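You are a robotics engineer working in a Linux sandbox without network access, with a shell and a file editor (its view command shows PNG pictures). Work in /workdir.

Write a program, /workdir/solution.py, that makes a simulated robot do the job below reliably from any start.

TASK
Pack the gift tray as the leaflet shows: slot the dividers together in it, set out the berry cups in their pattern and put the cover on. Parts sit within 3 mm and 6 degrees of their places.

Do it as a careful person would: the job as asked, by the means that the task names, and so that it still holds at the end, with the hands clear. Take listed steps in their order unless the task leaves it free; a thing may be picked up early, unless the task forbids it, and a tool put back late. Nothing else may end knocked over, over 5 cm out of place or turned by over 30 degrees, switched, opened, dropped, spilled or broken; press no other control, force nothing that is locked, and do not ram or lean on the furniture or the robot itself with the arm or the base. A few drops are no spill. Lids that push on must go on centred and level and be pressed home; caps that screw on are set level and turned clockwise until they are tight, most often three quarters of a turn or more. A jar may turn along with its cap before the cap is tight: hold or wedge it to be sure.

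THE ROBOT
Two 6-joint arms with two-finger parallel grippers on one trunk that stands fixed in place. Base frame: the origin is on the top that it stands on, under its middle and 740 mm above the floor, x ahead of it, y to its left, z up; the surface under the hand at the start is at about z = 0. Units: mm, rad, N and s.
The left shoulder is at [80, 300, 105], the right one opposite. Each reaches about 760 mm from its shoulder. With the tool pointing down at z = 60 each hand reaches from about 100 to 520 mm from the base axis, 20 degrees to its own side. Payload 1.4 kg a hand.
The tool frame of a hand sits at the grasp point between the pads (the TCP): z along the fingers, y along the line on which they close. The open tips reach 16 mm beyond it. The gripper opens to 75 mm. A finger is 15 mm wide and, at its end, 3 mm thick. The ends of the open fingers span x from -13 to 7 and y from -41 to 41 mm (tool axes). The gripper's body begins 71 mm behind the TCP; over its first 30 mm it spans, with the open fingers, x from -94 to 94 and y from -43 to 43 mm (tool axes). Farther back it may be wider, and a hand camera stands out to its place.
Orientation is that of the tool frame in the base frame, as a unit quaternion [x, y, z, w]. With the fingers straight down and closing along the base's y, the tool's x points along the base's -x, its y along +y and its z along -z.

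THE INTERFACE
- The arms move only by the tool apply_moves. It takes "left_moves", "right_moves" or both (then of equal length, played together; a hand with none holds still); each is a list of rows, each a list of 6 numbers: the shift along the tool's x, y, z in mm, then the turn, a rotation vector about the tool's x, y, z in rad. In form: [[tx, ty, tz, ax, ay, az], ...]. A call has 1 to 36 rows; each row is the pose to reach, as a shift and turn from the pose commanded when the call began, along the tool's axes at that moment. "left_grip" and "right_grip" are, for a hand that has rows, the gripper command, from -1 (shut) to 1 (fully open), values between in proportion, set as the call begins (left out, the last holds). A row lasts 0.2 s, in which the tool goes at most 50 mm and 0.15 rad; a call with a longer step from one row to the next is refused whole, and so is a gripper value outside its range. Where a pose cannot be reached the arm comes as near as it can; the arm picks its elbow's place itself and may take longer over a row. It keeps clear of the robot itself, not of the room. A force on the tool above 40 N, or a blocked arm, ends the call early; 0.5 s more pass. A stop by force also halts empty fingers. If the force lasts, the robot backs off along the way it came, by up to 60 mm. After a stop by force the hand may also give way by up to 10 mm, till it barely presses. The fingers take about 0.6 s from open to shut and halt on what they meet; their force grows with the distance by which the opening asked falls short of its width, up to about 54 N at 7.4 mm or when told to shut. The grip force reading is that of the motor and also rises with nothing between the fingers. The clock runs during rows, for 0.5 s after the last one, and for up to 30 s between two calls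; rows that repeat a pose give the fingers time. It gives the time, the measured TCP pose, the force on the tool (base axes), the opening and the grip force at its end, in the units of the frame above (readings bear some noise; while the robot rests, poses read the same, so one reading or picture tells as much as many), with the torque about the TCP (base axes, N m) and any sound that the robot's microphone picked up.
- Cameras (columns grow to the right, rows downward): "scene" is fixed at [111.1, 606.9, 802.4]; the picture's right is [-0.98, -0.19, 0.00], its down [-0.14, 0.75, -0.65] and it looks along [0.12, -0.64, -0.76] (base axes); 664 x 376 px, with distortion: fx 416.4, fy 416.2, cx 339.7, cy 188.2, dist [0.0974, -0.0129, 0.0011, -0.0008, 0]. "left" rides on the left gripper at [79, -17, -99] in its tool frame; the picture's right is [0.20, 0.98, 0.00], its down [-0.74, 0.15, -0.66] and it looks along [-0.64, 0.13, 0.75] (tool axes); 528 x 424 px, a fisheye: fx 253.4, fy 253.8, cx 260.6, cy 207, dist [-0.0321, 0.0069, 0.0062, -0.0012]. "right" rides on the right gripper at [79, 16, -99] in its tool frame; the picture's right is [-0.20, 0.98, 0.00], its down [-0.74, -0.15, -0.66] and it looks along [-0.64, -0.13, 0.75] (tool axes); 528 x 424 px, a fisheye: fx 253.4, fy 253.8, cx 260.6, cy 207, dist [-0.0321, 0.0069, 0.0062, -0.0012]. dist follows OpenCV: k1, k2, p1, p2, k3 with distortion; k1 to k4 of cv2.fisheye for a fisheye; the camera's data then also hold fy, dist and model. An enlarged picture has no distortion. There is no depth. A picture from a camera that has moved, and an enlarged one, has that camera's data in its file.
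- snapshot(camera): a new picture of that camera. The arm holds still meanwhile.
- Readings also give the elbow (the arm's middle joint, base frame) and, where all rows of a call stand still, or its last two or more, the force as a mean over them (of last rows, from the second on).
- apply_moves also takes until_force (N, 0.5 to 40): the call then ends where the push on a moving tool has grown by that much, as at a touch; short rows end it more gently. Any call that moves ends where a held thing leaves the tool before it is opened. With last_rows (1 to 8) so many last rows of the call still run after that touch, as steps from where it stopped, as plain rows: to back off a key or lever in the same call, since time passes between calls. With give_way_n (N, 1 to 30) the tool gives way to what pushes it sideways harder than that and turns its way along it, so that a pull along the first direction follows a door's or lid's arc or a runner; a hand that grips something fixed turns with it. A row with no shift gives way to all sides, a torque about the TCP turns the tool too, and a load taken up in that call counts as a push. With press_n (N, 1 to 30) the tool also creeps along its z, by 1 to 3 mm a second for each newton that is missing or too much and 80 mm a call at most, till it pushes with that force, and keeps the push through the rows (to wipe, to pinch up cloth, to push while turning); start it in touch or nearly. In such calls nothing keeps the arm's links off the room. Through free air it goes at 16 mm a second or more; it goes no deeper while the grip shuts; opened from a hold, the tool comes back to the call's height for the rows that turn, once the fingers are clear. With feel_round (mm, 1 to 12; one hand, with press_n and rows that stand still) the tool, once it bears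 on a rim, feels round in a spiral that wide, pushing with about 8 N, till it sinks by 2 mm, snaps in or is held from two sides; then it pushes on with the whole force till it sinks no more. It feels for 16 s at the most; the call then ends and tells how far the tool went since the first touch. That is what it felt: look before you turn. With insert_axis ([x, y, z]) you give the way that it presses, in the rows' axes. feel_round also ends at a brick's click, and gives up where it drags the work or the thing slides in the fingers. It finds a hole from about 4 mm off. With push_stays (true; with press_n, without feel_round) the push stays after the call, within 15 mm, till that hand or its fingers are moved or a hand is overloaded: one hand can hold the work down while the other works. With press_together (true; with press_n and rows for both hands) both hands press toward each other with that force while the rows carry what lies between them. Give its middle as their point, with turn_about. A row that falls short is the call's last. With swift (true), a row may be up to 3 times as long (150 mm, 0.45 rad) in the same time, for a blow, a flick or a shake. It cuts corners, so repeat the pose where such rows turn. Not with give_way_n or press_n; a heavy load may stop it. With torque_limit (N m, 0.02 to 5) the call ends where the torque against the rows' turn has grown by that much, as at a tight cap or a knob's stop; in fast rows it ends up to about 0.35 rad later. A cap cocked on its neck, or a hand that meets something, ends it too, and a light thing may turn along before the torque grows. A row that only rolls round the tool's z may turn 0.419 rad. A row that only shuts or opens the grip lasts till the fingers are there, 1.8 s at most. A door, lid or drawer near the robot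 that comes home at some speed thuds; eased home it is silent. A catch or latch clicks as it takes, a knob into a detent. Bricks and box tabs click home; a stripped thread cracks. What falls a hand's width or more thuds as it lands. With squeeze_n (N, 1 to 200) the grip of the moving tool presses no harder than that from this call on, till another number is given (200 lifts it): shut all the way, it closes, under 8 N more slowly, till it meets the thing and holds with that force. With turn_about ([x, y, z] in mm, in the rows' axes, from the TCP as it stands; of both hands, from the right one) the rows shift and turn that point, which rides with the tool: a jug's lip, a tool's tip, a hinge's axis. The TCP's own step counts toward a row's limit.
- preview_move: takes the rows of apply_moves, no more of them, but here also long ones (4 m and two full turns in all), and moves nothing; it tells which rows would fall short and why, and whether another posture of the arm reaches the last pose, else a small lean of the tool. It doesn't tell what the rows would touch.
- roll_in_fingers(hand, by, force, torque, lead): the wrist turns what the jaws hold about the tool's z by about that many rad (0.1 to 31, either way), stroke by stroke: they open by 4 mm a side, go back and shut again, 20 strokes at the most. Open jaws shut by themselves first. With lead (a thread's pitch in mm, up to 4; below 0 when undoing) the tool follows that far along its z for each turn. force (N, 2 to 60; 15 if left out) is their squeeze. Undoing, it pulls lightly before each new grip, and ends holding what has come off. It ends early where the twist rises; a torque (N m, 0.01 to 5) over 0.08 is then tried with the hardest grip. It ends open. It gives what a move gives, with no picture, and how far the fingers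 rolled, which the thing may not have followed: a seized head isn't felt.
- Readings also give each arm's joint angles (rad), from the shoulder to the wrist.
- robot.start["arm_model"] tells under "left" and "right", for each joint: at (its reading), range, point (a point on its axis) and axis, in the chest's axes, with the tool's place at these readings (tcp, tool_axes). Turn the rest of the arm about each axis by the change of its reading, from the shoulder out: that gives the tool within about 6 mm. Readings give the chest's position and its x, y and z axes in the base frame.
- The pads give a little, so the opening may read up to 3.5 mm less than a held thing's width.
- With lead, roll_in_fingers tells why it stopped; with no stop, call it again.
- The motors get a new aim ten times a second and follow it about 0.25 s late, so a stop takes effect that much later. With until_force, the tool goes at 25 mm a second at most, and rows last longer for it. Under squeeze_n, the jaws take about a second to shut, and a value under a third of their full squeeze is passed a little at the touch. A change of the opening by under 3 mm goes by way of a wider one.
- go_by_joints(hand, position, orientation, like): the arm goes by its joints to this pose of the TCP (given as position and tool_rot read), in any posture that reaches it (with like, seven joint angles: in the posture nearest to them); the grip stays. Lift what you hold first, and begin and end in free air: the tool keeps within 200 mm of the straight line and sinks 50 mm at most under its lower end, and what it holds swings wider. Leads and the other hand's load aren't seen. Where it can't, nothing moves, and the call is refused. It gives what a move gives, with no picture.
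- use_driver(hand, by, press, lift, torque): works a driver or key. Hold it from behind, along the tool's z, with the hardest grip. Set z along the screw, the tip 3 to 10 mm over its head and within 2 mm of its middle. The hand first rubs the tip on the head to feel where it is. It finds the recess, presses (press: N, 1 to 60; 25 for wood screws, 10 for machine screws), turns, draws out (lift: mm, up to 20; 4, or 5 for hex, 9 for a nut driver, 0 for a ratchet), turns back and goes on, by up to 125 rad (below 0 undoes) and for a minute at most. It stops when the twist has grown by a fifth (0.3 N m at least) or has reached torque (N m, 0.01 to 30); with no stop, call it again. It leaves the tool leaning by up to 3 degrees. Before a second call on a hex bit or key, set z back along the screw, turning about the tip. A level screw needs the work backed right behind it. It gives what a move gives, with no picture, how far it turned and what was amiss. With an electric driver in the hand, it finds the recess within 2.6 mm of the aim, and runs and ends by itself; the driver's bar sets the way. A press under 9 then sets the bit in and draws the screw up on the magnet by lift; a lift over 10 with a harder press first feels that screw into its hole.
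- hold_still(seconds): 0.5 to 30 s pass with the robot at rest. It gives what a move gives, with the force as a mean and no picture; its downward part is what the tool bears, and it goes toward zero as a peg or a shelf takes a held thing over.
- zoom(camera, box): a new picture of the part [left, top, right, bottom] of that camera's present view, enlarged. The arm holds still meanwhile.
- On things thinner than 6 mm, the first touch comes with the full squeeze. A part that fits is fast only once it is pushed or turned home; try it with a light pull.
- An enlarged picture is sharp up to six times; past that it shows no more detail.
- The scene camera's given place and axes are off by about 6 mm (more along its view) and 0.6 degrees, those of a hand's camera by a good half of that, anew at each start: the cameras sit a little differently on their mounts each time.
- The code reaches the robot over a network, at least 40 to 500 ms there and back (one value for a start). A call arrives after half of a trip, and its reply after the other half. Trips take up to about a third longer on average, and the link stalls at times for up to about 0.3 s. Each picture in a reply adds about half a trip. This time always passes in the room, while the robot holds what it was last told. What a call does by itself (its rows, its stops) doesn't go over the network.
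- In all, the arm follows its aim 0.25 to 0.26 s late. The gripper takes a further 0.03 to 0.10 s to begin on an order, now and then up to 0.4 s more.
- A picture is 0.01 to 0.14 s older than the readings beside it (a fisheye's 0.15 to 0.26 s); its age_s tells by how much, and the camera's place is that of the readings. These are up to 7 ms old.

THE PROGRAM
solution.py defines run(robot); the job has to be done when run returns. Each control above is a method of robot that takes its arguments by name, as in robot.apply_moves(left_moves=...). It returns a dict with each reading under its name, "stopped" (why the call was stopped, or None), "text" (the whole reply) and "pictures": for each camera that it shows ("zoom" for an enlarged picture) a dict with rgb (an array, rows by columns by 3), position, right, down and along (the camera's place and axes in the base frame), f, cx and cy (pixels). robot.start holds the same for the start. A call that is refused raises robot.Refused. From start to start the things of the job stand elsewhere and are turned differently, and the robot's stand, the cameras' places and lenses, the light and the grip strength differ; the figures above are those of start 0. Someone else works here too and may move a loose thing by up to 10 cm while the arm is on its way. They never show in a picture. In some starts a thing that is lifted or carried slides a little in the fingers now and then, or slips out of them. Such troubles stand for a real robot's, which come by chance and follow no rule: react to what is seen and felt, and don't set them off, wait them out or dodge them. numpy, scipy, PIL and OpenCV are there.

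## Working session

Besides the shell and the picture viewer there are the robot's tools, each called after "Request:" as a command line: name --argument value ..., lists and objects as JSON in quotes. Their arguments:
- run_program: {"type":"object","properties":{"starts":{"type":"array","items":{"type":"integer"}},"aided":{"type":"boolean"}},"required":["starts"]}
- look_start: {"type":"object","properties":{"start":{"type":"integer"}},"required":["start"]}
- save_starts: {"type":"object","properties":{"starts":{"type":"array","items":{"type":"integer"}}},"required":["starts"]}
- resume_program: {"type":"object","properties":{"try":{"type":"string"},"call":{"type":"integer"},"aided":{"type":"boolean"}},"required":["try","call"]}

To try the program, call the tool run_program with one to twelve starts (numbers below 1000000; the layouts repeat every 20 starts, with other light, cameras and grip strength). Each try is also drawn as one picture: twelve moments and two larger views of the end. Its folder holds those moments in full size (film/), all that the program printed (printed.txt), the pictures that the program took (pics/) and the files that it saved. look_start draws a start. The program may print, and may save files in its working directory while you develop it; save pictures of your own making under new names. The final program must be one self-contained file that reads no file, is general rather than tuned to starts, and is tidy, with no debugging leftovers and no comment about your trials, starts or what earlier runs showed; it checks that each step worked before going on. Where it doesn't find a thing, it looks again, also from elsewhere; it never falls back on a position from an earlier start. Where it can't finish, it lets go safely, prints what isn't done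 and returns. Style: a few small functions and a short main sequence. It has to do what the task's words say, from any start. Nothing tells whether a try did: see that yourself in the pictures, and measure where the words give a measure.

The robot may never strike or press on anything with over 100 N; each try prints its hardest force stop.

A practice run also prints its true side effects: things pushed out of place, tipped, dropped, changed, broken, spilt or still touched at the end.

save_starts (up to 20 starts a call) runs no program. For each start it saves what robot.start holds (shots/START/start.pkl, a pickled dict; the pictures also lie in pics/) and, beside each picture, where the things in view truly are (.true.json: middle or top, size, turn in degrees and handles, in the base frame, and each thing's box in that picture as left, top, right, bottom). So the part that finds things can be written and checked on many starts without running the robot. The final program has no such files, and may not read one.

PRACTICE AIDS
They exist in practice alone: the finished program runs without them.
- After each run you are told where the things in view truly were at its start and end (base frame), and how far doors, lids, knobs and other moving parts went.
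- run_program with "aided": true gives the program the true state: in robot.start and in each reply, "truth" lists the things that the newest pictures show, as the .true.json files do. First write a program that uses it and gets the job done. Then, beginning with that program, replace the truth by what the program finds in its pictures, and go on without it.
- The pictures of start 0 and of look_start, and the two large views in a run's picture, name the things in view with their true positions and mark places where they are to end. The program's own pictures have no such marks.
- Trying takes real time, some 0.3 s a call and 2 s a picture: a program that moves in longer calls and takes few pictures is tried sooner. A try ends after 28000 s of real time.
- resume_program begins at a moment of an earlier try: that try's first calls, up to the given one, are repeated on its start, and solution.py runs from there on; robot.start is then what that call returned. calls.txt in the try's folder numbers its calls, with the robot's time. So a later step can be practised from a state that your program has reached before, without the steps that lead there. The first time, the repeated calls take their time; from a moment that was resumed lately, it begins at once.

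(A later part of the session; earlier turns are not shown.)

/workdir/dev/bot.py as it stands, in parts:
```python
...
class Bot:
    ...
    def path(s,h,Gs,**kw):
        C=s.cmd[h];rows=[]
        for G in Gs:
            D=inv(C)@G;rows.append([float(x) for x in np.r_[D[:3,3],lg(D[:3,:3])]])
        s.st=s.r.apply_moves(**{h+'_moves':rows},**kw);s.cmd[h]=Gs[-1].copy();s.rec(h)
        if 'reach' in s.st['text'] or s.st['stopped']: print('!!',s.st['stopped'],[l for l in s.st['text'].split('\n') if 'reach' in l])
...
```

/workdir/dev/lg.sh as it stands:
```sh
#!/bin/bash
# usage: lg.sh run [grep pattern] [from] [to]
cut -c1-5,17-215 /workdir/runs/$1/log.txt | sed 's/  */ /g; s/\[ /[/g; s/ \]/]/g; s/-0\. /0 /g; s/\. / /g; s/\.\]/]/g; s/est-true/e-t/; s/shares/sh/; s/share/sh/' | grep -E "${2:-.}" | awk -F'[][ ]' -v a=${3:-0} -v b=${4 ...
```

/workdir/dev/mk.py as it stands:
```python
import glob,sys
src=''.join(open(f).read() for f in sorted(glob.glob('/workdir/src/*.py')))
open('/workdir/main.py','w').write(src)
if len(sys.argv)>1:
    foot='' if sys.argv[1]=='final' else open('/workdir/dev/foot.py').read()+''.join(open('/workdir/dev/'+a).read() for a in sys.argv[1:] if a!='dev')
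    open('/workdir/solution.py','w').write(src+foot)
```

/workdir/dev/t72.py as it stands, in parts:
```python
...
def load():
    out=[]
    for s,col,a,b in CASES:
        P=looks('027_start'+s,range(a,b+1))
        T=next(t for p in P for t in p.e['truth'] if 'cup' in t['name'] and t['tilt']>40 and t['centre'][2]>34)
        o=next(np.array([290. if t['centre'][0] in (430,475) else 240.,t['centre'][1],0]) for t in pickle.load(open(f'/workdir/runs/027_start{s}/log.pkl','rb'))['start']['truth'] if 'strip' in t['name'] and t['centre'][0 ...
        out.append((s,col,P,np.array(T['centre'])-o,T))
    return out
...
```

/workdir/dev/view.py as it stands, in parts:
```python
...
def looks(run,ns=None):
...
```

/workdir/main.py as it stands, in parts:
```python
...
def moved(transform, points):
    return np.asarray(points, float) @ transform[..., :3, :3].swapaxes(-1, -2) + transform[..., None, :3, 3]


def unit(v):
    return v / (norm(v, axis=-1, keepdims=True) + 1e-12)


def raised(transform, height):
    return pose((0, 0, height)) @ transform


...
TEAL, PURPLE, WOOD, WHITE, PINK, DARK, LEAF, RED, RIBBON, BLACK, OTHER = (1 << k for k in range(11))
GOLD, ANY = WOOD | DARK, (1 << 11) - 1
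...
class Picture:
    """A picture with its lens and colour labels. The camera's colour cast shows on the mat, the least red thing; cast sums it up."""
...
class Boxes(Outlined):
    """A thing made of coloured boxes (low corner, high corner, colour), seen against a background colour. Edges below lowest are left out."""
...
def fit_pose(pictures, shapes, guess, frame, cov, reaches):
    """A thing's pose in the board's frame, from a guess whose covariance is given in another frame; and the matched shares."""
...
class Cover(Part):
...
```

Request:
run_program --starts '[50200,61321,72442,83563,94684,105805,216926,328047,439168,540289,651410,762531]'

```text
start 50200: the program ran to its end; ended at 991 s after 531 calls; force stops 0; side effects: none; picture: runs/034_start50200/film.png
truly, at the start (base frame, mm): divider strip middle [215.0, 235.0, 26.0], turned -90.0 degrees; divider strip middle [260.0, 235.0, 26.0], turned -90.0 degrees; divider strip middle [430.0, -20.0, 26.0], turned -90.0 degrees; divider strip middle [475.0, -20.0, 26.0], turned -90.0 degrees; berry cup middle [355.0, -273.0, 37.0], turned -34.0 degrees; berry cup middle [420.0, -167.0, 37.0], turned -131.0 degrees; berry cup middle [156.0, -227.0, 25.0], turned -162.0 degrees; berry cup middle [201.0, -410.0, 25.0], turned -115.0 degrees; berry cup middle [491.0, -286.0, 37.0], turned -167.0 degrees; berry cup middle [138.0, -69.0, 25.0], turned -30.0 degrees; berry cup middle [310.0, -185.0, 37.0], turned 172.0 degrees; berry cup middle [377.0, -408.0, 25.0], turned -124.0 degrees; berry cup middle [430.0, -262.0, 37.0], turned 99.0 degrees; gift cover middle [400.0, 235.0, 56.0], turned -90.0 degrees; gift tray parts board middle [340.0, -20.0, 12.0], turned -90.0 degrees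; gift tray middle [290.0, -20.0, 29.0], turned -90.0 degrees
truly, at the end (base frame, mm): divider strip middle [262.0, -19.0, 31.0], turned -90.0 degrees; divider strip middle [290.0, 9.0, 31.0], turned 180.0 degrees; divider strip middle [290.0, -48.0, 31.0], turned 180.0 degrees; berry cup middle [346.0, 38.0, 42.0], turned 10.0 degrees; berry cup middle [290.0, -77.0, 42.0], turned -100.0 degrees; berry cup middle [234.0, -76.0, 42.0], turned -103.0 degrees; berry cup middle [346.0, -20.0, 42.0], turned 21.0 degrees; berry cup middle [289.0, -21.0, 42.0], turned -137.0 degrees; berry cup middle [290.0, 39.0, 42.0], turned -30.0 degrees; berry cup middle [234.0, 37.0, 42.0], turned -157.0 degrees; berry cup middle [233.0, -21.0, 42.0], turned -172.0 degrees; berry cup middle [346.0, -77.0, 42.0], turned 145.0 degrees; gift cover middle [291.0, -21.0, 61.0], turned -90.0 degrees

start 61321: the program ran to its end; ended at 670 s after 398 calls; force stops 0; side effects: none; picture: runs/034_start61321/film.png
truly, at the start (base frame, mm): divider strip middle [215.0, 435.0, 26.0], turned -90.0 degrees; divider strip middle [260.0, 435.0, 26.0], turned -90.0 degrees; divider strip middle [430.0, 180.0, 26.0], turned -90.0 degrees; divider strip middle [475.0, 180.0, 26.0], turned -90.0 degrees; berry cup middle [138.0, 105.0, 25.0], turned 8.0 degrees; berry cup middle [327.0, -154.0, 37.0], turned 92.0 degrees; berry cup middle [220.0, -94.0, 37.0], turned 14.0 degrees; berry cup middle [458.0, -182.0, 37.0], turned 21.0 degrees; berry cup middle [135.0, 41.0, 25.0], turned -34.0 degrees; berry cup middle [387.0, -228.0, 25.0], turned -170.0 degrees; berry cup middle [462.0, -113.0, 37.0], turned -136.0 degrees; berry cup middle [149.0, -154.0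, 25.0], turned -96.0 degrees; berry cup middle [349.0, -64.0, 37.0], turned -64.0 degrees; gift cover middle [400.0, 435.0, 56.0], turned -90.0 degrees; gift tray parts board middle [340.0, 180.0, 12.0], turned -90.0 degrees; gift tray middle [290.0, 180.0, 29.0], turned -90.0 degrees
truly, at the end (base frame, mm): divider strip middle [261.0, 182.0, 31.0], turned 90.0 degrees; divider strip middle [318.0, 182.0, 31.0], turned 90.0 degrees; divider strip middle [289.0, 210.0, 31.0], turned 0.0 degrees; divider strip middle [290.0, 153.0, 31.0], turned 180.0 degrees; berry cup middle [347.0, 238.0, 42.0], turned -6.0 degrees; berry cup middle [347.0, 182.0, 42.0], turned -101.0 degrees; berry cup middle [233.0, 238.0, 42.0], turned 60.0 degrees; berry cup middle [290.0, 126.0, 42.0], turned 21.0 degrees; berry cup middle [290.0, 181.0, 42.0], turned -123.0 degrees; berry cup middle [234.0, 181.0, 42.0], turned -170.0 degrees; berry cup middle [234.0, 125.0, 42.0], turned -121.0 degrees; berry cup middle [289.0, 239.0, 42.0], turned 99.0 degrees; berry cup middle [347.0, 125.0, 42.0], turned -63.0 degrees; gift cover middle [290.0, 181.0, 61.0], turned -180.0 degrees; gift tray middle [290.0, 182.0, 29.0], turned -90.0 degrees; gift tray parts board middle [340.0, 180.0, 12.0], turned -90.0 degrees

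start 72442: the program ran to its end; ended at 1232 s after 688 calls; force stops 0; side effects: none; picture: runs/034_start72442/film.png
truly, at the start (base frame, mm): divider strip middle [215.0, 335.0, 26.0], turned -90.0 degrees; divider strip middle [260.0, 335.0, 26.0], turned -90.0 degrees; divider strip middle [430.0, 80.0, 26.0], turned -90.0 degrees; divider strip middle [475.0, 80.0, 26.0], turned -90.0 degrees; berry cup middle [308.0, -169.0, 37.0], turned -108.0 degrees; berry cup middle [422.0, -228.0, 37.0], turned 22.0 degrees; berry cup middle [130.0, 9.0, 25.0], turned -17.0 degrees; berry cup middle [258.0, -249.0, 37.0], turned -17.0 degrees; berry cup middle [129.0, 220.0, 19.0], turned -97.0 degrees; berry cup middle [416.0, -312.0, 25.0], turned 126.0 degrees; berry cup middle [134.0, -117.0, 25.0], turned -71.0 degrees; berry cup middle [460.0, -67.0, 37.0], turned -77.0 degrees; berry cup middle [215.0, -135.0, 37.0], turned -23.0 degrees; gift cover middle [400.0, 432.0, 56.0], turned 96.0 degrees; gift tray parts board middle [340.0, 80.0, 12.0], turned -90.0 degrees; gift tray middle [290.0, 80.0, 29.0], turned -90.0 degrees
truly, at the end (base frame, mm): divider strip middle [262.0, 82.0, 31.0], turned 90.0 degrees; divider strip middle [319.0, 82.0, 31.0], turned 90.0 degrees; divider strip middle [291.0, 111.0, 31.0], turned 0.0 degrees; divider strip middle [290.0, 53.0, 31.0], turned 0.0 degrees; berry cup middle [346.0, 24.0, 42.0], turned -2.0 degrees; berry cup middle [292.0, 139.0, 42.0], turned 54.0 degrees; berry cup middle [348.0, 138.0, 42.0], turned 13.0 degrees; berry cup middle [348.0, 82.0, 42.0], turned 43.0 degrees; berry cup middle [291.0, 81.0, 42.0], turned 0.0 degrees; berry cup middle [234.0, 81.0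, 42.0], turned 171.0 degrees; berry cup middle [234.0, 139.0, 42.0], turned -57.0 degrees; berry cup middle [292.0, 26.0, 42.0], turned -62.0 degrees; berry cup middle [233.0, 26.0, 42.0], turned -65.0 degrees; gift cover middle [292.0, 82.0, 61.0], turned 0.0 degrees; gift tray middle [291.0, 82.0, 29.0], turned -90.0 degrees; gift tray parts board middle [340.0, 80.0, 12.0], turned -90.0 degrees

start 83563: the program ran to its end; ended at 786 s after 473 calls; force stops 0; side effects: none; picture: runs/034_start83563/film.png
truly, at the start (base frame, mm): divider strip middle [215.0, 35.0, 26.0], turned -90.0 degrees; divider strip middle [260.0, 35.0, 26.0], turned -90.0 degrees; divider strip middle [430.0, -220.0, 26.0], turned -90.0 degrees; divider strip middle [475.0, -220.0, 26.0], turned -90.0 degrees; berry cup middle [305.0, -513.0, 37.0], turned -11.0 degrees; berry cup middle [479.0, -398.0, 37.0], turned -110.0 degrees; berry cup middle [337.0, -581.0, 37.0], turned 120.0 degrees; berry cup middle [145.0, -512.0, 25.0], turned -71.0 degrees; berry cup middle [130.0, -181.0, 25.0], turned -157.0 degrees; berry cup middle [186.0, -608.0, 25.0], turned -57.0 degrees; berry cup middle [456.0, -643.0, 19.0], turned 138.0 degrees; berry cup middle [313.0, -420.0, 37.0], turned -134.0 degrees; berry cup middle [229.0, -503.0, 37.0], turned 24.0 degrees; gift cover middle [382.0, 131.0, 56.0], turned -3.0 degrees; truffle middle [300.0, 488.0, 8.0], turned 126.0 degrees; truffle middle [200.0, 483.0, 8.0], turned 36.0 degrees
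truly, at the end (base frame, mm): divider strip middle [318.0, -219.0, 31.0], turned -90.0 degrees; divider strip middle [261.0, -219.0, 31.0], turned -90.0 degrees; divider strip middle [289.0, -190.0, 31.0], turned 0.0 degrees; divider strip middle [290.0, -247.0, 31.0], turned 0.0 degrees; berry cup middle [233.0, -161.0, 42.0], turned 170.0 degrees; berry cup middle [290.0, -276.0, 42.0], turned -64.0 degrees; berry cup middle [346.0, -274.0, 42.0], turned -151.0 degrees; berry cup middle [290.0, -161.0, 42.0], turned 79.0 degrees; berry cup middle [288.0, -219.0, 42.0], turned -37.0 degrees; berry cup middle [346.0, -219.0, 42.0], turned -12.0 degrees; berry cup middle [232.0, -276.0, 42.0], turned 60.0 degrees; berry cup middle [232.0, -220.0, 42.0], turned -60.0 degrees; berry cup middle [345.0, -160.0, 42.0], turned -65.0 degrees; gift cover middle [290.0, -219.0, 61.0], turned 0.0 degrees; gift tray middle [289.0, -219.0, 29.0], turned -90.0 degrees; gift tray parts board middle [340.0, -220.0, 12.0], turned -90.0 degrees

start 94684: the program ran to its end; ended at 912 s after 515 calls; force stops 0; side effects: none; picture: runs/034_start94684/film.png
truly, at the start (base frame, mm): divider strip middle [215.0, 435.0, 26.0], turned -90.0 degrees; divider strip middle [260.0, 435.0, 26.0], turned -90.0 degrees; divider strip middle [430.0, 180.0, 26.0], turned -90.0 degrees; divider strip middle [475.0, 180.0, 26.0], turned -90.0 degrees; berry cup middle [463.0, -35.0, 37.0], turned -119.0 degrees; berry cup middle [145.0, 32.0, 25.0], turned -150.0 degrees; berry cup middle [135.0, 184.0, 25.0], turned -40.0 degrees; berry cup middle [286.0, -112.0, 37.0], turned -73.0 degrees; berry cup middle [142.0, -54.0, 25.0], turned -32.0 degrees;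 berry cup middle [217.0, -234.0, 21.0], turned 166.0 degrees; berry cup middle [314.0, -252.0, 19.0], turned -5.0 degrees; berry cup middle [382.0, -213.0, 25.0], turned -25.0 degrees; berry cup middle [214.0, -79.0, 37.0], turned 150.0 degrees; gift cover middle [400.0, 435.0, 56.0], turned -90.0 degrees; gift tray parts board middle [340.0, 180.0, 12.0], turned -90.0 degrees; gift tray middle [290.0, 180.0, 29.0], turned -90.0 degrees
truly, at the end (base frame, mm): divider strip middle [263.0, 180.0, 31.0], turned 90.0 degrees; divider strip middle [320.0, 180.0, 31.0], turned 90.0 degrees; divider strip middle [291.0, 208.0, 31.0], turned 180.0 degrees; divider strip middle [291.0, 151.0, 31.0], turned 180.0 degrees; berry cup middle [347.0, 123.0, 42.0], turned -12.0 degrees; berry cup middle [292.0, 236.0, 42.0], turned 179.0 degrees; berry cup middle [234.0, 237.0, 42.0], turned 6.0 degrees; berry cup middle [349.0, 179.0, 42.0], turned -58.0 degrees; berry cup middle [291.0, 179.0, 42.0], turned -77.0 degrees; berry cup middle [292.0, 124.0, 42.0], turned -112.0 degrees; berry cup middle [236.0, 123.0, 42.0], turned 117.0 degrees; berry cup middle [234.0, 180.0, 42.0], turned -56.0 degrees; berry cup middle [349.0, 236.0, 42.0], turned 165.0 degrees; gift cover middle [292.0, 180.0, 61.0], turned -90.0 degrees; gift tray middle [291.0, 180.0, 29.0], turned -90.0 degrees; gift tray parts board middle [340.0, 180.0, 12.0], turned -90.0 degrees

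start 105805: the program ran to its end; ended at 914 s after 424 calls; force stops 0; side effects: none; picture: runs/034_start105805/film.png
truly, at the start (base frame, mm): divider strip middle [215.0, 385.0, 26.0], turned -90.0 degrees; divider strip middle [260.0, 385.0, 26.0], turned -90.0 degrees; divider strip middle [430.0, 130.0, 26.0], turned -90.0 degrees; divider strip middle [475.0, 130.0, 26.0], turned -90.0 degrees; berry cup middle [448.0, -57.0, 37.0], turned -66.0 degrees; berry cup middle [322.0, -106.0, 37.0], turned 54.0 degrees; berry cup middle [240.0, -43.0, 37.0], turned 108.0 degrees; berry cup middle [407.0, -128.0, 37.0], turned -14.0 degrees; berry cup middle [137.0, 166.0, 25.0], turned -26.0 degrees; berry cup middle [255.0, -274.0, 25.0], turned -48.0 degrees; berry cup middle [174.0, -258.0, 25.0], turned -136.0 degrees; berry cup middle [468.0, -207.0, 37.0], turned 27.0 degrees; berry cup middle [136.0, -183.0, 25.0], turned -43.0 degrees; gift cover middle [373.0, 397.0, 56.0], turned -90.0 degrees; gift tray parts board middle [340.0, 130.0, 12.0], turned -90.0 degrees; gift tray middle [290.0, 130.0, 29.0], turned -90.0 degrees
truly, at the end (base frame, mm): divider strip middle [261.0, 131.0, 31.0], turned 90.0 degrees; divider strip middle [289.0, 159.0, 31.0], turned -180.0 degrees; divider strip middle [290.0, 102.0, 31.0], turned -180.0 degrees; berry cup middle [347.0, 74.0, 42.0], turned -51.0 degrees; berry cup middle [291.0, 187.0, 42.0], turned 69.0 degrees; berry cup middle [346.0, 188.0, 42.0], turned 123.0 degrees; berry cup middle [347.0, 132.0, 42.0], turned -180.0 degrees; berry cup middle [290.0, 132.0, 42.0], turned -56.0 degrees; berry cup middle [232.0, 130.0, 42.0], turned 148.0 degrees; berry cup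 middle [232.0, 74.0, 42.0], turned -150.0 degrees; berry cup middle [289.0, 72.0, 42.0], turned 76.0 degrees; berry cup middle [233.0, 188.0, 42.0], turned 137.0 degrees; gift cover middle [291.0, 129.0, 61.0], turned -90.0 degrees; gift tray middle [289.0, 131.0, 29.0], turned -90.0 degrees; gift tray parts board middle [340.0, 130.0, 12.0], turned -90.0 degrees; fence basket parts board middle [270.0, 350.0, -202.0], turned -90.0 degrees

start 216926: the program ran to its end; ended at 876 s after 504 calls; force stops 0; side effects: none; picture: runs/034_start216926/film.png
truly, at the start (base frame, mm): divider strip middle [215.0, 335.0, 26.0], turned -90.0 degrees; divider strip middle [260.0, 335.0, 26.0], turned -90.0 degrees; divider strip middle [430.0, 80.0, 26.0], turned -90.0 degrees; divider strip middle [475.0, 80.0, 26.0], turned -90.0 degrees; berry cup middle [456.0, -81.0, 37.0], turned -71.0 degrees; berry cup middle [295.0, -152.0, 37.0], turned -127.0 degrees; berry cup middle [182.0, -147.0, 37.0], turned 111.0 degrees; berry cup middle [256.0, -329.0, 25.0], turned 36.0 degrees; berry cup middle [121.0, 165.0, 25.0], turned 50.0 degrees; berry cup middle [155.0, -82.0, 25.0], turned 18.0 degrees; berry cup middle [401.0, -206.0, 37.0], turned -151.0 degrees; berry cup middle [194.0, -239.0, 37.0], turned -138.0 degrees; berry cup middle [492.0, -189.0, 37.0], turned 75.0 degrees; gift cover middle [387.0, 390.0, 56.0], turned -105.0 degrees; gift tray parts board middle [340.0, 80.0, 12.0], turned -90.0 degrees; gift tray middle [290.0, 80.0, 29.0], turned -90.0 degrees
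truly, at the end (base frame, mm): divider strip middle [319.0, 81.0, 31.0], turned 90.0 degrees; divider strip middle [262.0, 82.0, 31.0], turned -90.0 degrees; divider strip middle [290.0, 110.0, 31.0], turned 0.0 degrees; divider strip middle [290.0, 53.0, 31.0], turned 0.0 degrees; berry cup middle [233.0, 25.0, 42.0], turned -56.0 degrees; berry cup middle [347.0, 80.0, 42.0], turned -113.0 degrees; berry cup middle [347.0, 139.0, 42.0], turned -9.0 degrees; berry cup middle [234.0, 80.0, 42.0], turned 125.0 degrees; berry cup middle [291.0, 81.0, 42.0], turned -55.0 degrees; berry cup middle [289.0, 139.0, 42.0], turned 48.0 degrees; berry cup middle [232.0, 137.0, 42.0], turned -121.0 degrees; berry cup middle [291.0, 25.0, 42.0], turned 12.0 degrees; berry cup middle [347.0, 25.0, 42.0], turned -74.0 degrees; gift cover middle [290.0, 82.0, 61.0], turned 180.0 degrees; gift tray middle [290.0, 81.0, 29.0], turned -90.0 degrees; gift tray parts board middle [340.0, 80.0, 12.0], turned -90.0 degrees

start 328047: the program ran to its end; ended at 820 s after 492 calls; force stops 0; side effects: none; picture: runs/034_start328047/film.png
truly, at the start (base frame, mm): divider strip middle [215.0, 435.0, 26.0], turned -90.0 degrees; divider strip middle [260.0, 435.0, 26.0], turned -90.0 degrees; divider strip middle [430.0, 180.0, 26.0], turned -90.0 degrees; divider strip middle [475.0, 180.0, 26.0], turned -90.0 degrees; berry cup middle [415.0, -224.0, 25.0], turned 102.0 degrees; berry cup middle [363.0, -53.0, 37.0], turned 165.0 degrees; berry cup middle [452.0, -133.0, 37.0], turned -150.0 degrees; berry cup middle [144.0, 213.0, 25.0], turned -85.0 degrees; berry cup middle [269.0, -119.0, 37.0], turned 57.0 degrees; berry cup middle [289.0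, -30.0, 37.0], turned 101.0 degrees; berry cup middle [307.0, -228.0, 25.0], turned 124.0 degrees; gift cover middle [456.0, 516.0, 53.0], turned 80.0 degrees; gift tray parts board middle [340.0, 180.0, 12.0], turned -90.0 degrees; gift tray middle [290.0, 180.0, 29.0], turned -90.0 degrees; gift tray leaflet middle [618.0, 158.0, 133.0], turned -90.0 degrees
truly, at the end (base frame, mm): divider strip middle [261.0, 180.0, 31.0], turned 90.0 degrees; divider strip middle [318.0, 180.0, 31.0], turned 90.0 degrees; divider strip middle [290.0, 209.0, 31.0], turned 0.0 degrees; divider strip middle [290.0, 152.0, 31.0], turned -180.0 degrees; berry cup middle [345.0, 238.0, 42.0], turned 92.0 degrees; berry cup middle [290.0, 124.0, 42.0], turned 120.0 degrees; berry cup middle [347.0, 123.0, 42.0], turned 166.0 degrees; berry cup middle [233.0, 179.0, 42.0], turned 150.0 degrees; berry cup middle [290.0, 179.0, 42.0], turned -40.0 degrees; berry cup middle [290.0, 238.0, 42.0], turned 103.0 degrees; berry cup middle [231.0, 238.0, 42.0], turned -49.0 degrees; berry cup middle [348.0, 180.0, 42.0], turned 54.0 degrees; berry cup middle [234.0, 124.0, 42.0], turned 168.0 degrees; gift cover middle [291.0, 180.0, 61.0], turned 90.0 degrees; gift tray middle [290.0, 180.0, 29.0], turned -90.0 degrees; gift tray parts board middle [340.0, 180.0, 12.0], turned -90.0 degrees

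start 439168: the program ran to its end; ended at 1226 s after 693 calls; force stops 0; side effects: none; picture: runs/034_start439168/film.png
truly, at the start (base frame, mm): divider strip middle [165.0, 385.0, 26.0], turned -90.0 degrees; divider strip middle [210.0, 385.0, 26.0], turned -90.0 degrees; divider strip middle [380.0, 130.0, 26.0], turned -90.0 degrees; divider strip middle [425.0, 130.0, 26.0], turned -90.0 degrees; berry cup middle [344.0, -303.0, 19.0], turned -144.0 degrees; berry cup middle [74.0, -142.0, 25.0], turned -16.0 degrees; berry cup middle [513.0, -131.0, 19.0], turned -91.0 degrees; berry cup middle [347.0, -153.0, 37.0], turned 18.0 degrees; berry cup middle [88.0, 68.0, 25.0], turned 35.0 degrees; berry cup middle [136.0, -288.0, 19.0], turned 6.0 degrees; berry cup middle [210.0, -287.0, 25.0], turned -160.0 degrees; berry cup middle [369.0, -8.0, 37.0], turned 140.0 degrees; berry cup middle [419.0, -214.0, 37.0], turned 20.0 degrees; gift cover middle [327.0, 477.0, 56.0], turned -179.0 degrees; gift tray leaflet middle [573.0, 160.0, 133.0], turned -91.0 degrees; gift tray parts board middle [290.0, 130.0, 12.0], turned -90.0 degrees
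truly, at the end (base frame, mm): divider strip middle [268.0, 130.0, 31.0], turned 90.0 degrees; divider strip middle [211.0, 130.0, 31.0], turned -90.0 degrees; divider strip middle [240.0, 159.0, 31.0], turned 0.0 degrees; divider strip middle [240.0, 102.0, 31.0], turned 180.0 degrees; berry cup middle [184.0, 74.0, 42.0], turned 118.0 degrees; berry cup middle [240.0, 189.0, 42.0], turned 179.0 degrees; berry cup middle [296.0, 73.0, 42.0], turned -47.0 degrees; berry cup middle [183.0, 132.0, 42.0], turned 62.0 degrees; berry cup middle [241.0, 129.0, 42.0], turned 22.0 degrees; berry cup middle [240.0, 74.0, 42.0], turned 117.0 degrees; berry cup middle [295.0, 189.0, 42.0], turned -40.0 degrees; berry cup middle [297.0, 130.0, 42.0], turned 140.0 degrees; berry cup middle [182.0, 187.0, 42.0], turned 65.0 degrees; gift cover middle [241.0, 130.0, 61.0], turned 90.0 degrees; gift tray middle [240.0, 130.0, 29.0], turned -90.0 degrees; gift tray parts board middle [290.0, 130.0, 12.0], turned -90.0 degrees

start 540289: the program ran to its end; ended at 833 s after 462 calls; force stops 0; side effects: none; picture: runs/034_start540289/film.png
truly, at the start (base frame, mm): divider strip middle [215.0, 385.0, 26.0], turned -90.0 degrees; divider strip middle [260.0, 385.0, 26.0], turned -90.0 degrees; divider strip middle [430.0, 130.0, 26.0], turned -90.0 degrees; divider strip middle [475.0, 130.0, 26.0], turned -90.0 degrees; berry cup middle [310.0, -266.0, 25.0], turned -85.0 degrees; berry cup middle [321.0, -81.0, 37.0], turned 58.0 degrees; berry cup middle [367.0, -194.0, 37.0], turned -103.0 degrees; berry cup middle [211.0, -54.0, 37.0], turned 66.0 degrees; berry cup middle [453.0, -122.0, 37.0], turned 177.0 degrees; berry cup middle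 [134.0, -165.0, 25.0], turned -113.0 degrees; berry cup middle [129.0, -69.0, 25.0], turned 130.0 degrees; berry cup middle [237.0, -195.0, 37.0], turned 28.0 degrees; berry cup middle [469.0, -22.0, 37.0], turned -67.0 degrees; gift cover middle [383.0, 456.0, 56.0], turned -94.0 degrees; gift tray parts board middle [340.0, 130.0, 12.0], turned -90.0 degrees; gift tray middle [290.0, 130.0, 29.0], turned -90.0 degrees
truly, at the end (base frame, mm): divider strip middle [319.0, 130.0, 31.0], turned 90.0 degrees; divider strip middle [262.0, 130.0, 31.0], turned -90.0 degrees; divider strip middle [290.0, 158.0, 31.0], turned 0.0 degrees; divider strip middle [291.0, 102.0, 31.0], turned -180.0 degrees; berry cup middle [233.0, 188.0, 42.0], turned -3.0 degrees; berry cup middle [348.0, 130.0, 42.0], turned 74.0 degrees; berry cup middle [348.0, 73.0, 42.0], turned -42.0 degrees; berry cup middle [290.0, 186.0, 42.0], turned 81.0 degrees; berry cup middle [291.0, 130.0, 42.0], turned -167.0 degrees; berry cup middle [232.0, 130.0, 42.0], turned -97.0 degrees; berry cup middle [347.0, 187.0, 42.0], turned 160.0 degrees; berry cup middle [290.0, 72.0, 42.0], turned 43.0 degrees; berry cup middle [233.0, 73.0, 42.0], turned -57.0 degrees; gift cover middle [290.0, 130.0, 61.0], turned -180.0 degrees; gift tray middle [290.0, 130.0, 29.0], turned -90.0 degrees; gift tray parts board middle [340.0, 130.0, 12.0], turned -90.0 degrees

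start 651410: the program ran to its end; ended at 861 s after 434 calls; force stops 0; side effects: none; picture: runs/034_start651410/film.png
truly, at the start (base frame, mm): divider strip middle [215.0, 235.0, 26.0], turned -90.0 degrees; divider strip middle [260.0, 235.0, 26.0], turned -90.0 degrees; divider strip middle [430.0, -20.0, 26.0], turned -90.0 degrees; divider strip middle [475.0, -20.0, 26.0], turned -90.0 degrees; berry cup middle [445.0, -225.0, 37.0], turned 153.0 degrees; berry cup middle [147.0, -162.0, 25.0], turned -79.0 degrees; berry cup middle [349.0, -332.0, 37.0], turned -26.0 degrees; berry cup middle [181.0, -268.0, 37.0], turned 98.0 degrees; berry cup middle [348.0, -209.0, 37.0], turned -99.0 degrees; berry cup middle [457.0, -371.0, 37.0], turned 18.0 degrees; berry cup middle [137.0, 34.0, 25.0], turned 127.0 degrees; berry cup middle [316.0, -451.0, 19.0], turned -40.0 degrees; gift cover middle [432.0, 302.0, 54.0], turned -91.0 degrees; gift tray parts board middle [340.0, -20.0, 12.0], turned -90.0 degrees; gift tray middle [290.0, -20.0, 29.0], turned -90.0 degrees; gift tray leaflet middle [615.0, -20.0, 133.0], turned -90.0 degrees
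truly, at the end (base frame, mm): divider strip middle [263.0, -21.0, 31.0], turned -90.0 degrees; divider strip middle [320.0, -21.0, 31.0], turned -90.0 degrees; divider strip middle [291.0, 7.0, 31.0], turned -180.0 degrees; berry cup middle [348.0, -77.0, 42.0], turned -14.0 degrees; berry cup middle [293.0, -78.0, 42.0], turned 168.0 degrees; berry cup middle [235.0, 34.0, 42.0], turned -139.0 degrees; berry cup middle [349.0, -21.0, 42.0], turned 19.0 degrees; berry cup middle [291.0, -22.0, 42.0], turned -97.0 degrees; berry cup middle [236.0, -22.0, 42.0], turned -85.0 degrees; berry cup middle [350.0, 37.0, 42.0], turned 79.0 degrees; berry cup middle [291.0, 35.0, 42.0], turned 143.0 degrees; berry cup middle [236.0, -79.0, 42.0], turned -116.0 degrees; gift cover middle [292.0, -22.0, 61.0], turned -180.0 degrees

start 762531: the program ran to its end; ended at 761 s after 434 calls; force stops 0; side effects: none; picture: runs/034_start762531/film.png
truly, at the start (base frame, mm): divider strip middle [215.0, 435.0, 26.0], turned -90.0 degrees; divider strip middle [260.0, 435.0, 26.0], turned -90.0 degrees; divider strip middle [430.0, 180.0, 26.0], turned -90.0 degrees; divider strip middle [475.0, 180.0, 26.0], turned -90.0 degrees; berry cup middle [113.0, 18.0, 19.0], turned 94.0 degrees; berry cup middle [469.0, 4.0, 37.0], turned 40.0 degrees; berry cup middle [237.0, 43.0, 37.0], turned 73.0 degrees; berry cup middle [316.0, -109.0, 37.0], turned -84.0 degrees; berry cup middle [131.0, -142.0, 25.0], turned -83.0 degrees; berry cup middle [472.0, -95.0, 37.0], turned 137.0 degrees; berry cup middle [412.0, -181.0, 37.0], turned -55.0 degrees; berry cup middle [326.0, -2.0, 37.0], turned -95.0 degrees; berry cup middle [326.0, -229.0,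 25.0], turned -113.0 degrees; gift cover middle [380.0, 469.0, 56.0], turned -85.0 degrees; gift tray parts board middle [340.0, 180.0, 12.0], turned -90.0 degrees; gift tray middle [290.0, 180.0, 29.0], turned -90.0 degrees
truly, at the end (base frame, mm): divider strip middle [318.0, 181.0, 31.0], turned 90.0 degrees; divider strip middle [261.0, 181.0, 31.0], turned 90.0 degrees; divider strip middle [290.0, 209.0, 31.0], turned 0.0 degrees; divider strip middle [290.0, 152.0, 31.0], turned -180.0 degrees; berry cup middle [233.0, 238.0, 42.0], turned 31.0 degrees; berry cup middle [232.0, 181.0, 42.0], turned -64.0 degrees; berry cup middle [347.0, 238.0, 42.0], turned 88.0 degrees; berry cup middle [347.0, 181.0, 42.0], turned -69.0 degrees; berry cup middle [288.0, 181.0, 42.0], turned -68.0 degrees; berry cup middle [289.0, 123.0, 42.0], turned 150.0 degrees; berry cup middle [233.0, 124.0, 42.0], turned -26.0 degrees; berry cup middle [290.0, 237.0, 42.0], turned -94.0 degrees; berry cup middle [346.0, 124.0, 42.0], turned -99.0 degrees; gift cover middle [291.0, 180.0, 61.0], turned -90.0 degrees; gift tray middle [290.0, 181.0, 29.0], turned -90.0 degrees; gift tray parts board middle [340.0, 180.0, 12.0], turned -90.0 degrees
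```

```bash
cd /workdir; ls runs/034_start105805 runs/034_start105805/film; ls runs/034_start105805/pics | tail -8; tail -32 runs/034_start105805/calls.txt | cut -c1-110; for r in runs/034_*; do echo $r $(grep -c -i "left the tool" $r/calls.txt) $(grep -c -i "thud" $r/calls.txt); done; cat dev/score.py
```

```text
runs/034_start105805:
calls.txt
film
film.png
pics
printed.txt
solution.py

runs/034_start105805/film:
00_0s.png
01_43s.png
02_74s.png
03_119s.png
04_151s.png
05_218s.png
06_280s.png
07_399s.png
08_499s.png
09_697s.png
10_818s.png
11_914s.png
465_left.json
465_left.png
469_left.json
469_left.png
471_left.json
471_left.png
474_left.json
474_left.png
393 847.7 s apply_moves
394 855.1 s apply_moves
395 855.6 s snapshot
396 860.1 s apply_moves
397 860.6 s snapshot
398 862.7 s apply_moves
399 865.9 s apply_moves
400 866.4 s snapshot
401 868.4 s apply_moves
402 868.9 s snapshot
403 870.9 s apply_moves
404 872.6 s apply_moves
405 874.8 s apply_moves
406 877.4 s apply_moves
407 877.8 s snapshot
408 882.6 s apply_moves
409 883.0 s snapshot
410 885.1 s apply_moves
411 886.6 s apply_moves
412 887.1 s snapshot
413 889.3 s apply_moves
414 890.9 s apply_moves
415 891.3 s snapshot
416 893.6 s apply_moves
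417 895.0 s apply_moves
418 897.5 s apply_moves
419 898.0 s snapshot
420 902.3 s apply_moves
421 902.7 s snapshot
422 908.5 s apply_moves
423 908.9 s snapshot
424 914.0 s apply_moves
runs/034_start105805 0 0
runs/034_start216926 0 0
runs/034_start328047 0 0
runs/034_start439168 0 0
runs/034_start50200 0 0
runs/034_start540289 0 0
runs/034_start61321 0 0
runs/034_start651410 0 0
runs/034_start72442 0 0
runs/034_start762531 0 0
runs/034_start83563 0 0
runs/034_start94684 0 0
# final true errors of an aided run
import sys,pickle,numpy as np
for run in sys.argv[1:]:
    L=pickle.load(open('/workdir/runs/'+run+'/log.pkl','rb'))['log'];T=[e for e in L if e['kind']=='look'][-1]['truth']
    if not T: continue
    tr=[t for t in T if t['name']=='gift tray']
    S=np.array([t['centre'] for t in T if 'strip' in t['name'] and t['centre'][2]==31])
    if not tr or len(S)<4: print(run,'incomplete');continue
    tr=tr[0];c=np.mean([*S[:,:2],tr['centre'][:2]],0);a=np.radians((tr['yaw']+45)%90-45);R=np.array([[np.cos(a),np.sin(a)],[-np.sin(a),np.cos(a)]])
    out={}
    for t in T:
        p=R@(t['centre'][:2]-c)
        if 'cup' in t['name']: out.setdefault('cups',[]).append(round(float(np.linalg.norm(p-np.round(p/57).clip(-1,1)*57)),1))
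        if 'cover' in t['name']: out['cover']=(round(float(np.linalg.norm(p)),1),(t['yaw']-tr['yaw']+45)%90-45,t['centre'][2],t['tilt'])
    print(run,'tray',tr['centre'],tr['yaw'],'cups',sorted(out.get('cups',[]))[::-1],'cover',out.get('cover'))
```

```bash
cd /workdir; python - <<'E'
import glob,cv2,numpy as np,json,os
ims=[]
for r in sorted(glob.glob('runs/034_*'),key=lambda r:int(r.split('start')[1])%20):
    f=sorted(glob.glob(r+'/pics/*.png'),key=lambda f:int(os.path.basename(f).split('_')[0]))
    im=cv2.imread(f[-2])[0:300,114:414];im=cv2.resize(im,(300,300));cv2.putText(im,r.split('start')[1],(4,16),0,.55,(0,255,255),2);ims.append(im)
cv2.imwrite('m.png',np.vstack([np.hstack(ims[k:k+4]) for k in (0,4,8)]))
E
```

```text
(no output)
```

View /workdir/m.png

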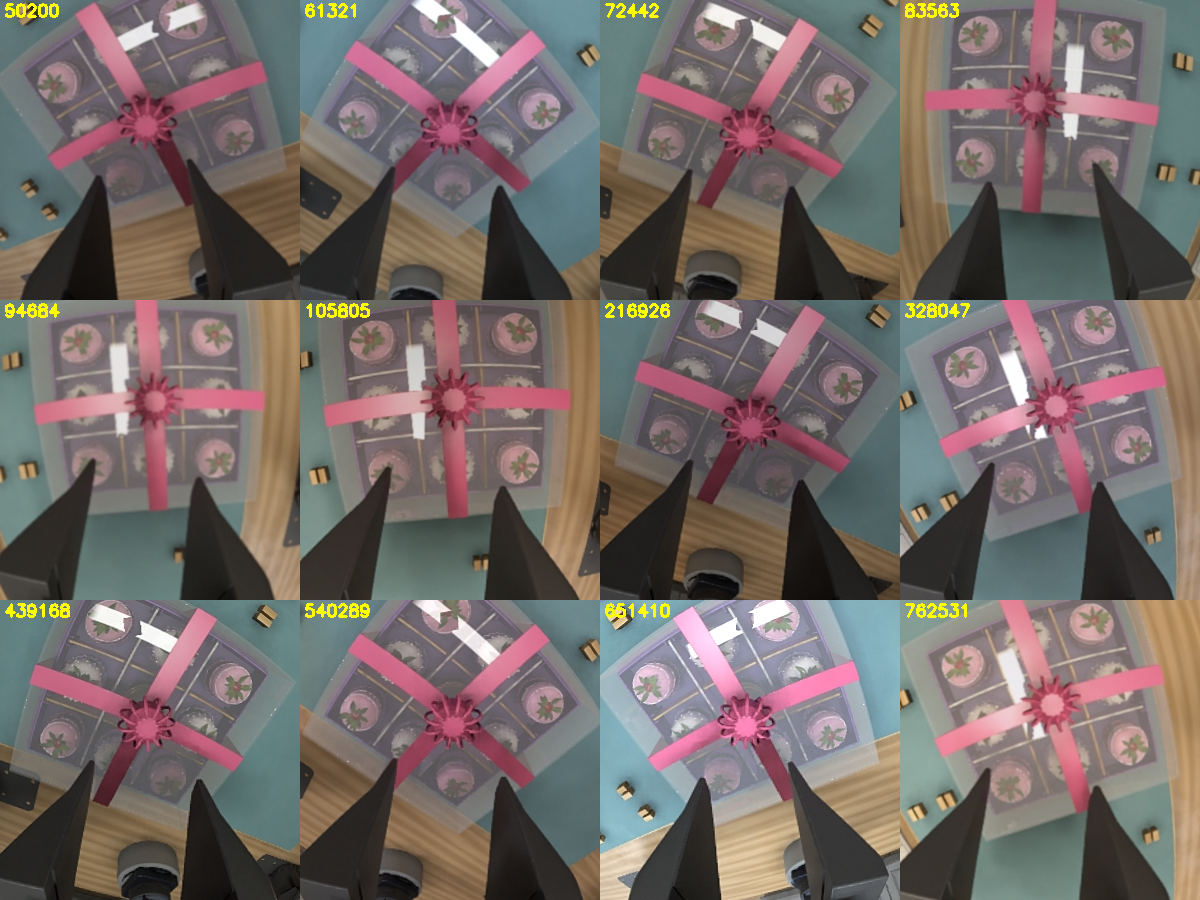

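```bash
cd /workdir/dev; sed -n 10,31p foot.py | cut -c1-220; sed -n 47,63p foot.py | cut -c1-220; ./lg.sh 031_start124 'cover|look|PUT' 452 | cut -c1-150 | tail -19
```

```text
class Spy:
    def __init__(s, r): s._r = r; s.start = r.start; s.Refused = r.Refused; s.truth = None
    def __getattr__(s, name):
        def call(**kw):
            _state['n'] += 1
            t0 = _time.time(); r = getattr(s._r, name)(**kw); _state['in ' + name] = _state.get('in ' + name, 0) + _time.time() - t0
            _state['t'] = r.get('time_s', _state['t'])
            if r.get('truth'): s.truth = r['truth']
            LOG.append(dict(kind='call', n=_state['n'], name=name, kw=kw, r={k: v for k, v in r.items() if k not in ('pictures', 'text')}))
            odd = [l for l in r['text'].split('\n') if 'reach' in l or 'sound' in l or 'heard' in l]
            if r['stopped'] or odd: say('!!', name, r['stopped'], odd)
            return r
        return call
_look = Arm.look
def _logged_look(s, *a, **k):
    before = s.tool; pre = dict(errors=s.errors.copy(), cov=s.cov.astype(np.float32))
    p, place = _look(s, *a, **k); p.n = _state['n']; _state['width'] = s.width
    LOG.append(dict(kind='look', n=p.n, side=s.side, camera=p.camera, tool=s.tool, lens=s.lens, width=s.width, joints=s.joints, slack=s.slack, share=max(p.shares),
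                    stand=s.stand, cast=s.cast.copy(), truth=s.robot.truth, tray=place, **pre))
    say('  look', s.side[0], 'shares %.2f %.2f' % tuple(p.shares), 'jump', gap(s.tool, before) * [1, 1, 1, 57.3, 57.3, 57.3], 'at', s.tool[:3, 3].round(), 'tray', v6(place)[[0, 1, 5]], _true(a[0])[:28] if p.shares[1] els
    return p, place
Arm.look = _logged_look
def _true(part):
    t = _state['spy'].truth
    if not t: return ''
    m = moved(part.place, [(0, 0, {Tray: 28.5, Strip: 14, Cup: 25, Cover: 44}[type(part)])])[0] + _state.get('o', 0)
    t = [x for x in t if {Tray: 'gift tray', Strip: 'strip', Cup: 'cup', Cover: 'cover'}[type(part)] in x['name'] and 'board' not in x['name']]
    if not t: return ''
    x = min(t, key=lambda x: norm(x['centre'] - m)); return 'est-true %s tilt %s yaw %s' % (m - x['centre'], x['tilt'], x['yaw'])
def _rec(kind, s, picture, ok):
    LOG.append(dict(kind=kind, n=getattr(picture, 'n', 0), name=s.name, place=s.place, in_hand=s.in_hand, ok=ok))
def _m(r, s, picture, *a):
    _rec('measure', s, picture, r)
    if not isinstance(s, Tray) or not r or norm(s.place[:3, 3] - _state.get('tr', 0)) > 0.7: _state.update(tr=s.place[:3, 3]) if isinstance(s, Tray) else 0; say('  measure', s.name, r, 'share %.2f' % _state['share'], ('s
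_wrap(Part, 'measure', _m)
def _h(r, s, picture, tool, slip):
    s.place = tool @ s.in_hand; _rec('hand', s, picture, r)
    say('  inhand', 'share', np.round(_state['shares'], 2), 'w %.1f' % _state['width'], v6(DOWN @ s.in_hand), 'place', v6(s.place), _true(s))
_wrap(Part, 'measure_in_hand', _h)
[452 look l sh 1.30 1.41 jump [-0.26 0.49 -0.14 0 0.08 0.1] at [-38 65 142] tray [-0.26 -0.27 -0.12] e-t [-0.15 -0.32 -0.48]
[452 PICK cover [108 254 13 0 0 -0] 4 goals cost 7 left tilt 15
[455 look l sh 1.10 1.13 jump [-0.02 -0.27 0.74 -0.03 -0.12 -0.02] at [106 253 145] tray [-0.03 0.22 -0.07] e-t [-0.27 -0.27 -0.48]
[455 measure cover True sh 0.86 [108.57 255.08 13.12 0.17 -0.09 -179.96] e-t [-1.51 0.13 1.12] tilt 0 yaw -90.0
[457 look l sh 1.07 1.11 jump [0 -0.23 0.02 -0.02 0 -0.02] at [107 255 132] tray [-0.14 0.57 0.02] e-t [-0.04 0.22 -0.48]
[457 measure cover True sh 0.84 [107.7 255.7 13.37 -0.05 -0.08 -179.84] e-t [-2.27 0.73 1.37] tilt 0 yaw -90.0
[462 look l sh 0.98 1.23 jump [-0.31 0.22 -0.21 0.01 0.06 0.02] at [101 255 147] tray [-0.12 0.47 0.01] e-t [-0.14 0.57 -0.48]
[462 PUT cover 4 left tilt 14
[464 look l sh 1.06 0.68 jump [0.43 -0.05 -0.16 -0.04 -0.05 0.04] at [-4 -1 157] tray [-0.33 -0.07 -0.12] e-t [-0.12 0.47 -0.48]
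[467 look l sh 1.16 0.53 jump [0.35 0.38 0.13 0.08 -0.05 0.03] at [-5 0 133] tray [-0.52 -0.61 -0.17] e-t [-0.34 -0.07 -0.48]
[469 look l sh 1.35 0.68 jump [0.29 -0.17 -0.09 -0.01 -0.05 0.01] at [-5 0 106] tray [-0.35 -0.28 -0.16] e-t [-0.52 -0.61 -0.48]
[473 look l sh 1.58 0.75 jump [-0.47 -0.19 -0.54 0.11 0.09 -0.18] at [-2 0 158] tray [0.06 0.07 -0.06] e-t [-0.35 -0.28 -0.48]
[473 measure cover True sh 0.86 [0.65 -0.49 17.31 -0.2 0.41 179.88] e-t [-0.44 -0.29 0.31] tilt 0 yaw -90.0
[473 DONE cover [0 0] 0.40
[475 look l sh 1.22 1.19 jump [0.38 -0.2 0.3 0.03 -0.25 -0.11] at [14 42 156] tray [0.32 -0.17 -0.03] e-t [0.06 0.07 -0.48]
[477 look l sh 1.54 0.74 jump [0.06 0.48 -0.17 0.04 0 0.12] at [-13 24 163] tray [-0.05 -0.04 -0.11] e-t [0.31 -0.17 -0.48]
[477 measure cover True sh 0.67 [1.63 -0.45 17.76 -0.28 0.12 179.99] e-t [0.49 -0.39 0.76] tilt 0 yaw -90.0
[477 measure cover True sh 0.85 [0.23 0.75 17.86 -0.19 -0.09 179.89] e-t [-0.87 0.7 0.86] tilt 0 yaw -90.0
```

```bash
cd /workdir/dev; cat > t93.py <<'E'
from view import *
import glob
rows={'cup':[],'cover':[]}
for r in sorted(glob.glob('/workdir/runs/03[1]_start1??')+glob.glob('/workdir/runs/026_*')):
    L=pickle.load(open(r+'/log.pkl','rb'))['log'];looks_={e['n']:e for e in L if e['kind']=='look'}
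    def rel(e,h):
        lk=looks_[e['n']];T=lk['truth'] or []
        S=[t['centre'][:2] for t in T if ('strip' in t['name'] and t['centre'][2]==31) or t['name']=='gift tray']
        if len(S)<5: return None
        tr=[t for t in T if t['name']=='gift tray'][0];c=np.mean(S,0)
        est=moved(inv(lk['tray'])@e['place'],[(0,0,h)])[0]
        C=[np.r_[t['centre'][:2]-c,t['centre'][2]] for t in T if e['name'].split()[-1] in t['name']]
        if not C or abs((tr['yaw']+45)%90-45)>0.5: return None
        tru=min(C,key=lambda p:norm(p-est));g=np.round(est[:2]/57)*57
        return est[:2]-g,tru[:2]-g,est[2]-tru[2],unit(lk['camera'][:2,3]-e['place'][:2,3]),lk['side']
    last=None
    for e in L:
        if e['kind'] not in('hand','measure') or 'div' in e['name'] or e['name']=='tray' or e['n'] not in looks_: continue
        k=e['name'].split()[-1];h=25 if k=='cup' else 44
        if e['kind']=='hand': last=e
        elif last is not None and last['name']==e['name']:
            a,b=rel(last,h),rel(e,h)
            if a and b and abs(e['place'][:2,3]).max()<70 and last['place'][2,3]<30 and norm(b[1])<6 and norm(a[0]-a[1])<6: rows[k].append((a,b))
            last=None
for k,R_ in rows.items():
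    u=np.array([a[3] for a,b in R_]);cam=lambda v:np.c_[(v*u).sum(1),v[:,1]*u[:,0]-v[:,0]*u[:,1]]
    A=lambda i,j:np.array([r[i][j] for r in R_])
    print(k,len(R_),'dz',A(0,2).mean().round(2),A(1,2).mean().round(2))
    for name,v in [('held est',A(0,0)),('held est-true',A(0,0)-A(0,1)),('true final-held',A(1,1)-A(0,1)),('true final',A(1,1)),('final est',A(1,0)),('final est-true',A(1,0)-A(1,1))]:
        print('  %-16s tray'%name,v.mean(0).round(2),v.std(0).round(2),' camera',cam(v).mean(0).round(2),cam(v).std(0).round(2))
    print('  true',np.sort(norm(A(1,1),axis=1))[::-1][:8].round(1),'est',np.sort(norm(A(1,0),axis=1))[::-1][:12].round(1))
E
python t93.py
```

```text
cup 221 dz 0.01 -0.0
  held est         tray [-0.03 -0.03] [0.52 0.56]  camera [0.08 0.1 ] [0.52 0.55]
  held est-true    tray [ 0.03 -0.01] [0.68 0.74]  camera [0.1  0.08] [0.75 0.66]
  true final-held  tray [0.06 0.03] [0.83 0.81]  camera [-0.07 -0.04] [0.85 0.79]
  true final       tray [0.   0.01] [0.88 0.98]  camera [-0.09 -0.02] [1.   0.85]
  final est        tray [ 0.08 -0.13] [0.82 0.9 ]  camera [-0.11  0.18] [0.94 0.75]
  final est-true   tray [ 0.08 -0.14] [0.56 0.46]  camera [-0.02  0.21] [0.48 0.53]
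  true [3.3 3.1 3.  3.  3.  2.9 2.8 2.7] est [3.3 3.3 2.9 2.8 2.6 2.5 2.4 2.4 2.4 2.4 2.3 2.3]
cover 21 dz -0.0 0.4
  held est         tray [-0.43  0.27] [0.41 0.56]  camera [ 0.56 -0.01] [0.4  0.51]
  held est-true    tray [-0.32  0.25] [0.5  0.53]  camera [ 0.54 -0.06] [0.47 0.42]
  true final-held  tray [ 0.66 -0.1 ] [0.56 0.43]  camera [-0.48 -0.15] [0.57 0.6 ]
  true final       tray [ 0.55 -0.08] [0.44 0.39]  camera [-0.46 -0.1 ] [0.4  0.53]
  final est        tray [0.13 0.12] [0.31 0.48]  camera [ 0.09 -0.07] [0.29 0.51]
  final est-true   tray [-0.42  0.19] [0.33 0.41]  camera [0.55 0.03] [0.29 0.32]
  true [1.4 1.2 1.2 1.  1.  0.9 0.8 0.8] est [1.3 1.  0.8 0.8 0.7 0.7 0.6 0.6 0.6 0.5 0.5 0.4]
```

```bash
cd /workdir/dev; python mk.py; cat > t94.py <<'E'
from view import *
import glob
out={h:[] for h in (65,65.7,66.4)}
for r in sorted(glob.glob('/workdir/runs/031_start1??')):
    L=pickle.load(open(r+'/log.pkl','rb'))['log'];lk={e['n']:e for e in L if e['kind']=='look'}
    es=[e for e in L if e['kind']=='measure' and e['name']=='cover' and e['n'] in lk][-3:];ns=sorted(lk)[-3:]
    for p in looks(r.split('/')[-1],ns):
        T=lk[p.n]['truth'];c=np.mean([t['centre'][:2] for t in T if 'strip' in t['name'] or t['name']=='gift tray'],0)
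        tru=[t['centre'][:2]-c for t in T if 'cover' in t['name']][0];tray=lk[p.n]['tray']
        p.labels=Picture(dict(rgb=p.rgb,f=1,cx=0,cy=0,position=(0,0,0),right=(1,0,0),down=(0,1,0),along=(0,0,1)),lk[p.n]['cast'].copy(),True).labels
        for h in out:
            R_=Boxes([((-92,-8,h-.3),(92,8,h),RIBBON),((-8,-92,h-.3),(8,92,h),RIBBON)],ANY&~RIBBON&~PINK);g=raised(tray,17)
            pl,sh=fit_pose([p],[R_],g,g,Cover.DRIFT,(10,6,3,2));d=moved(inv(tray)@pl,[(0,0,44)])[0];u=unit(p.camera[:2,3]);v=d[:2]-tru;v0=(inv(tray)@pl)[:2,3]-tru
            out[h].append((v@u,v[1]*u[0]-v[0]*u[1],d[2]-61,sh[0],v0@u,v0[1]*u[0]-v0[0]*u[1]))
for h,v in out.items(): print(h,np.mean(v,0).round(2),np.std(v,0).round(2))
E
python t94.py
```

```text
65 [ 0.63  0.02  0.6   0.78  0.66 -0.04] [0.43 0.35 0.24 0.1  0.45 0.43]
65.7 [ 0.72  0.02  0.08  0.78  0.78 -0.04] [0.45 0.35 0.25 0.1  0.46 0.42]
66.4 [ 0.81  0.02 -0.46  0.78  0.89 -0.04] [0.46 0.35 0.25 0.1  0.46 0.42]
```

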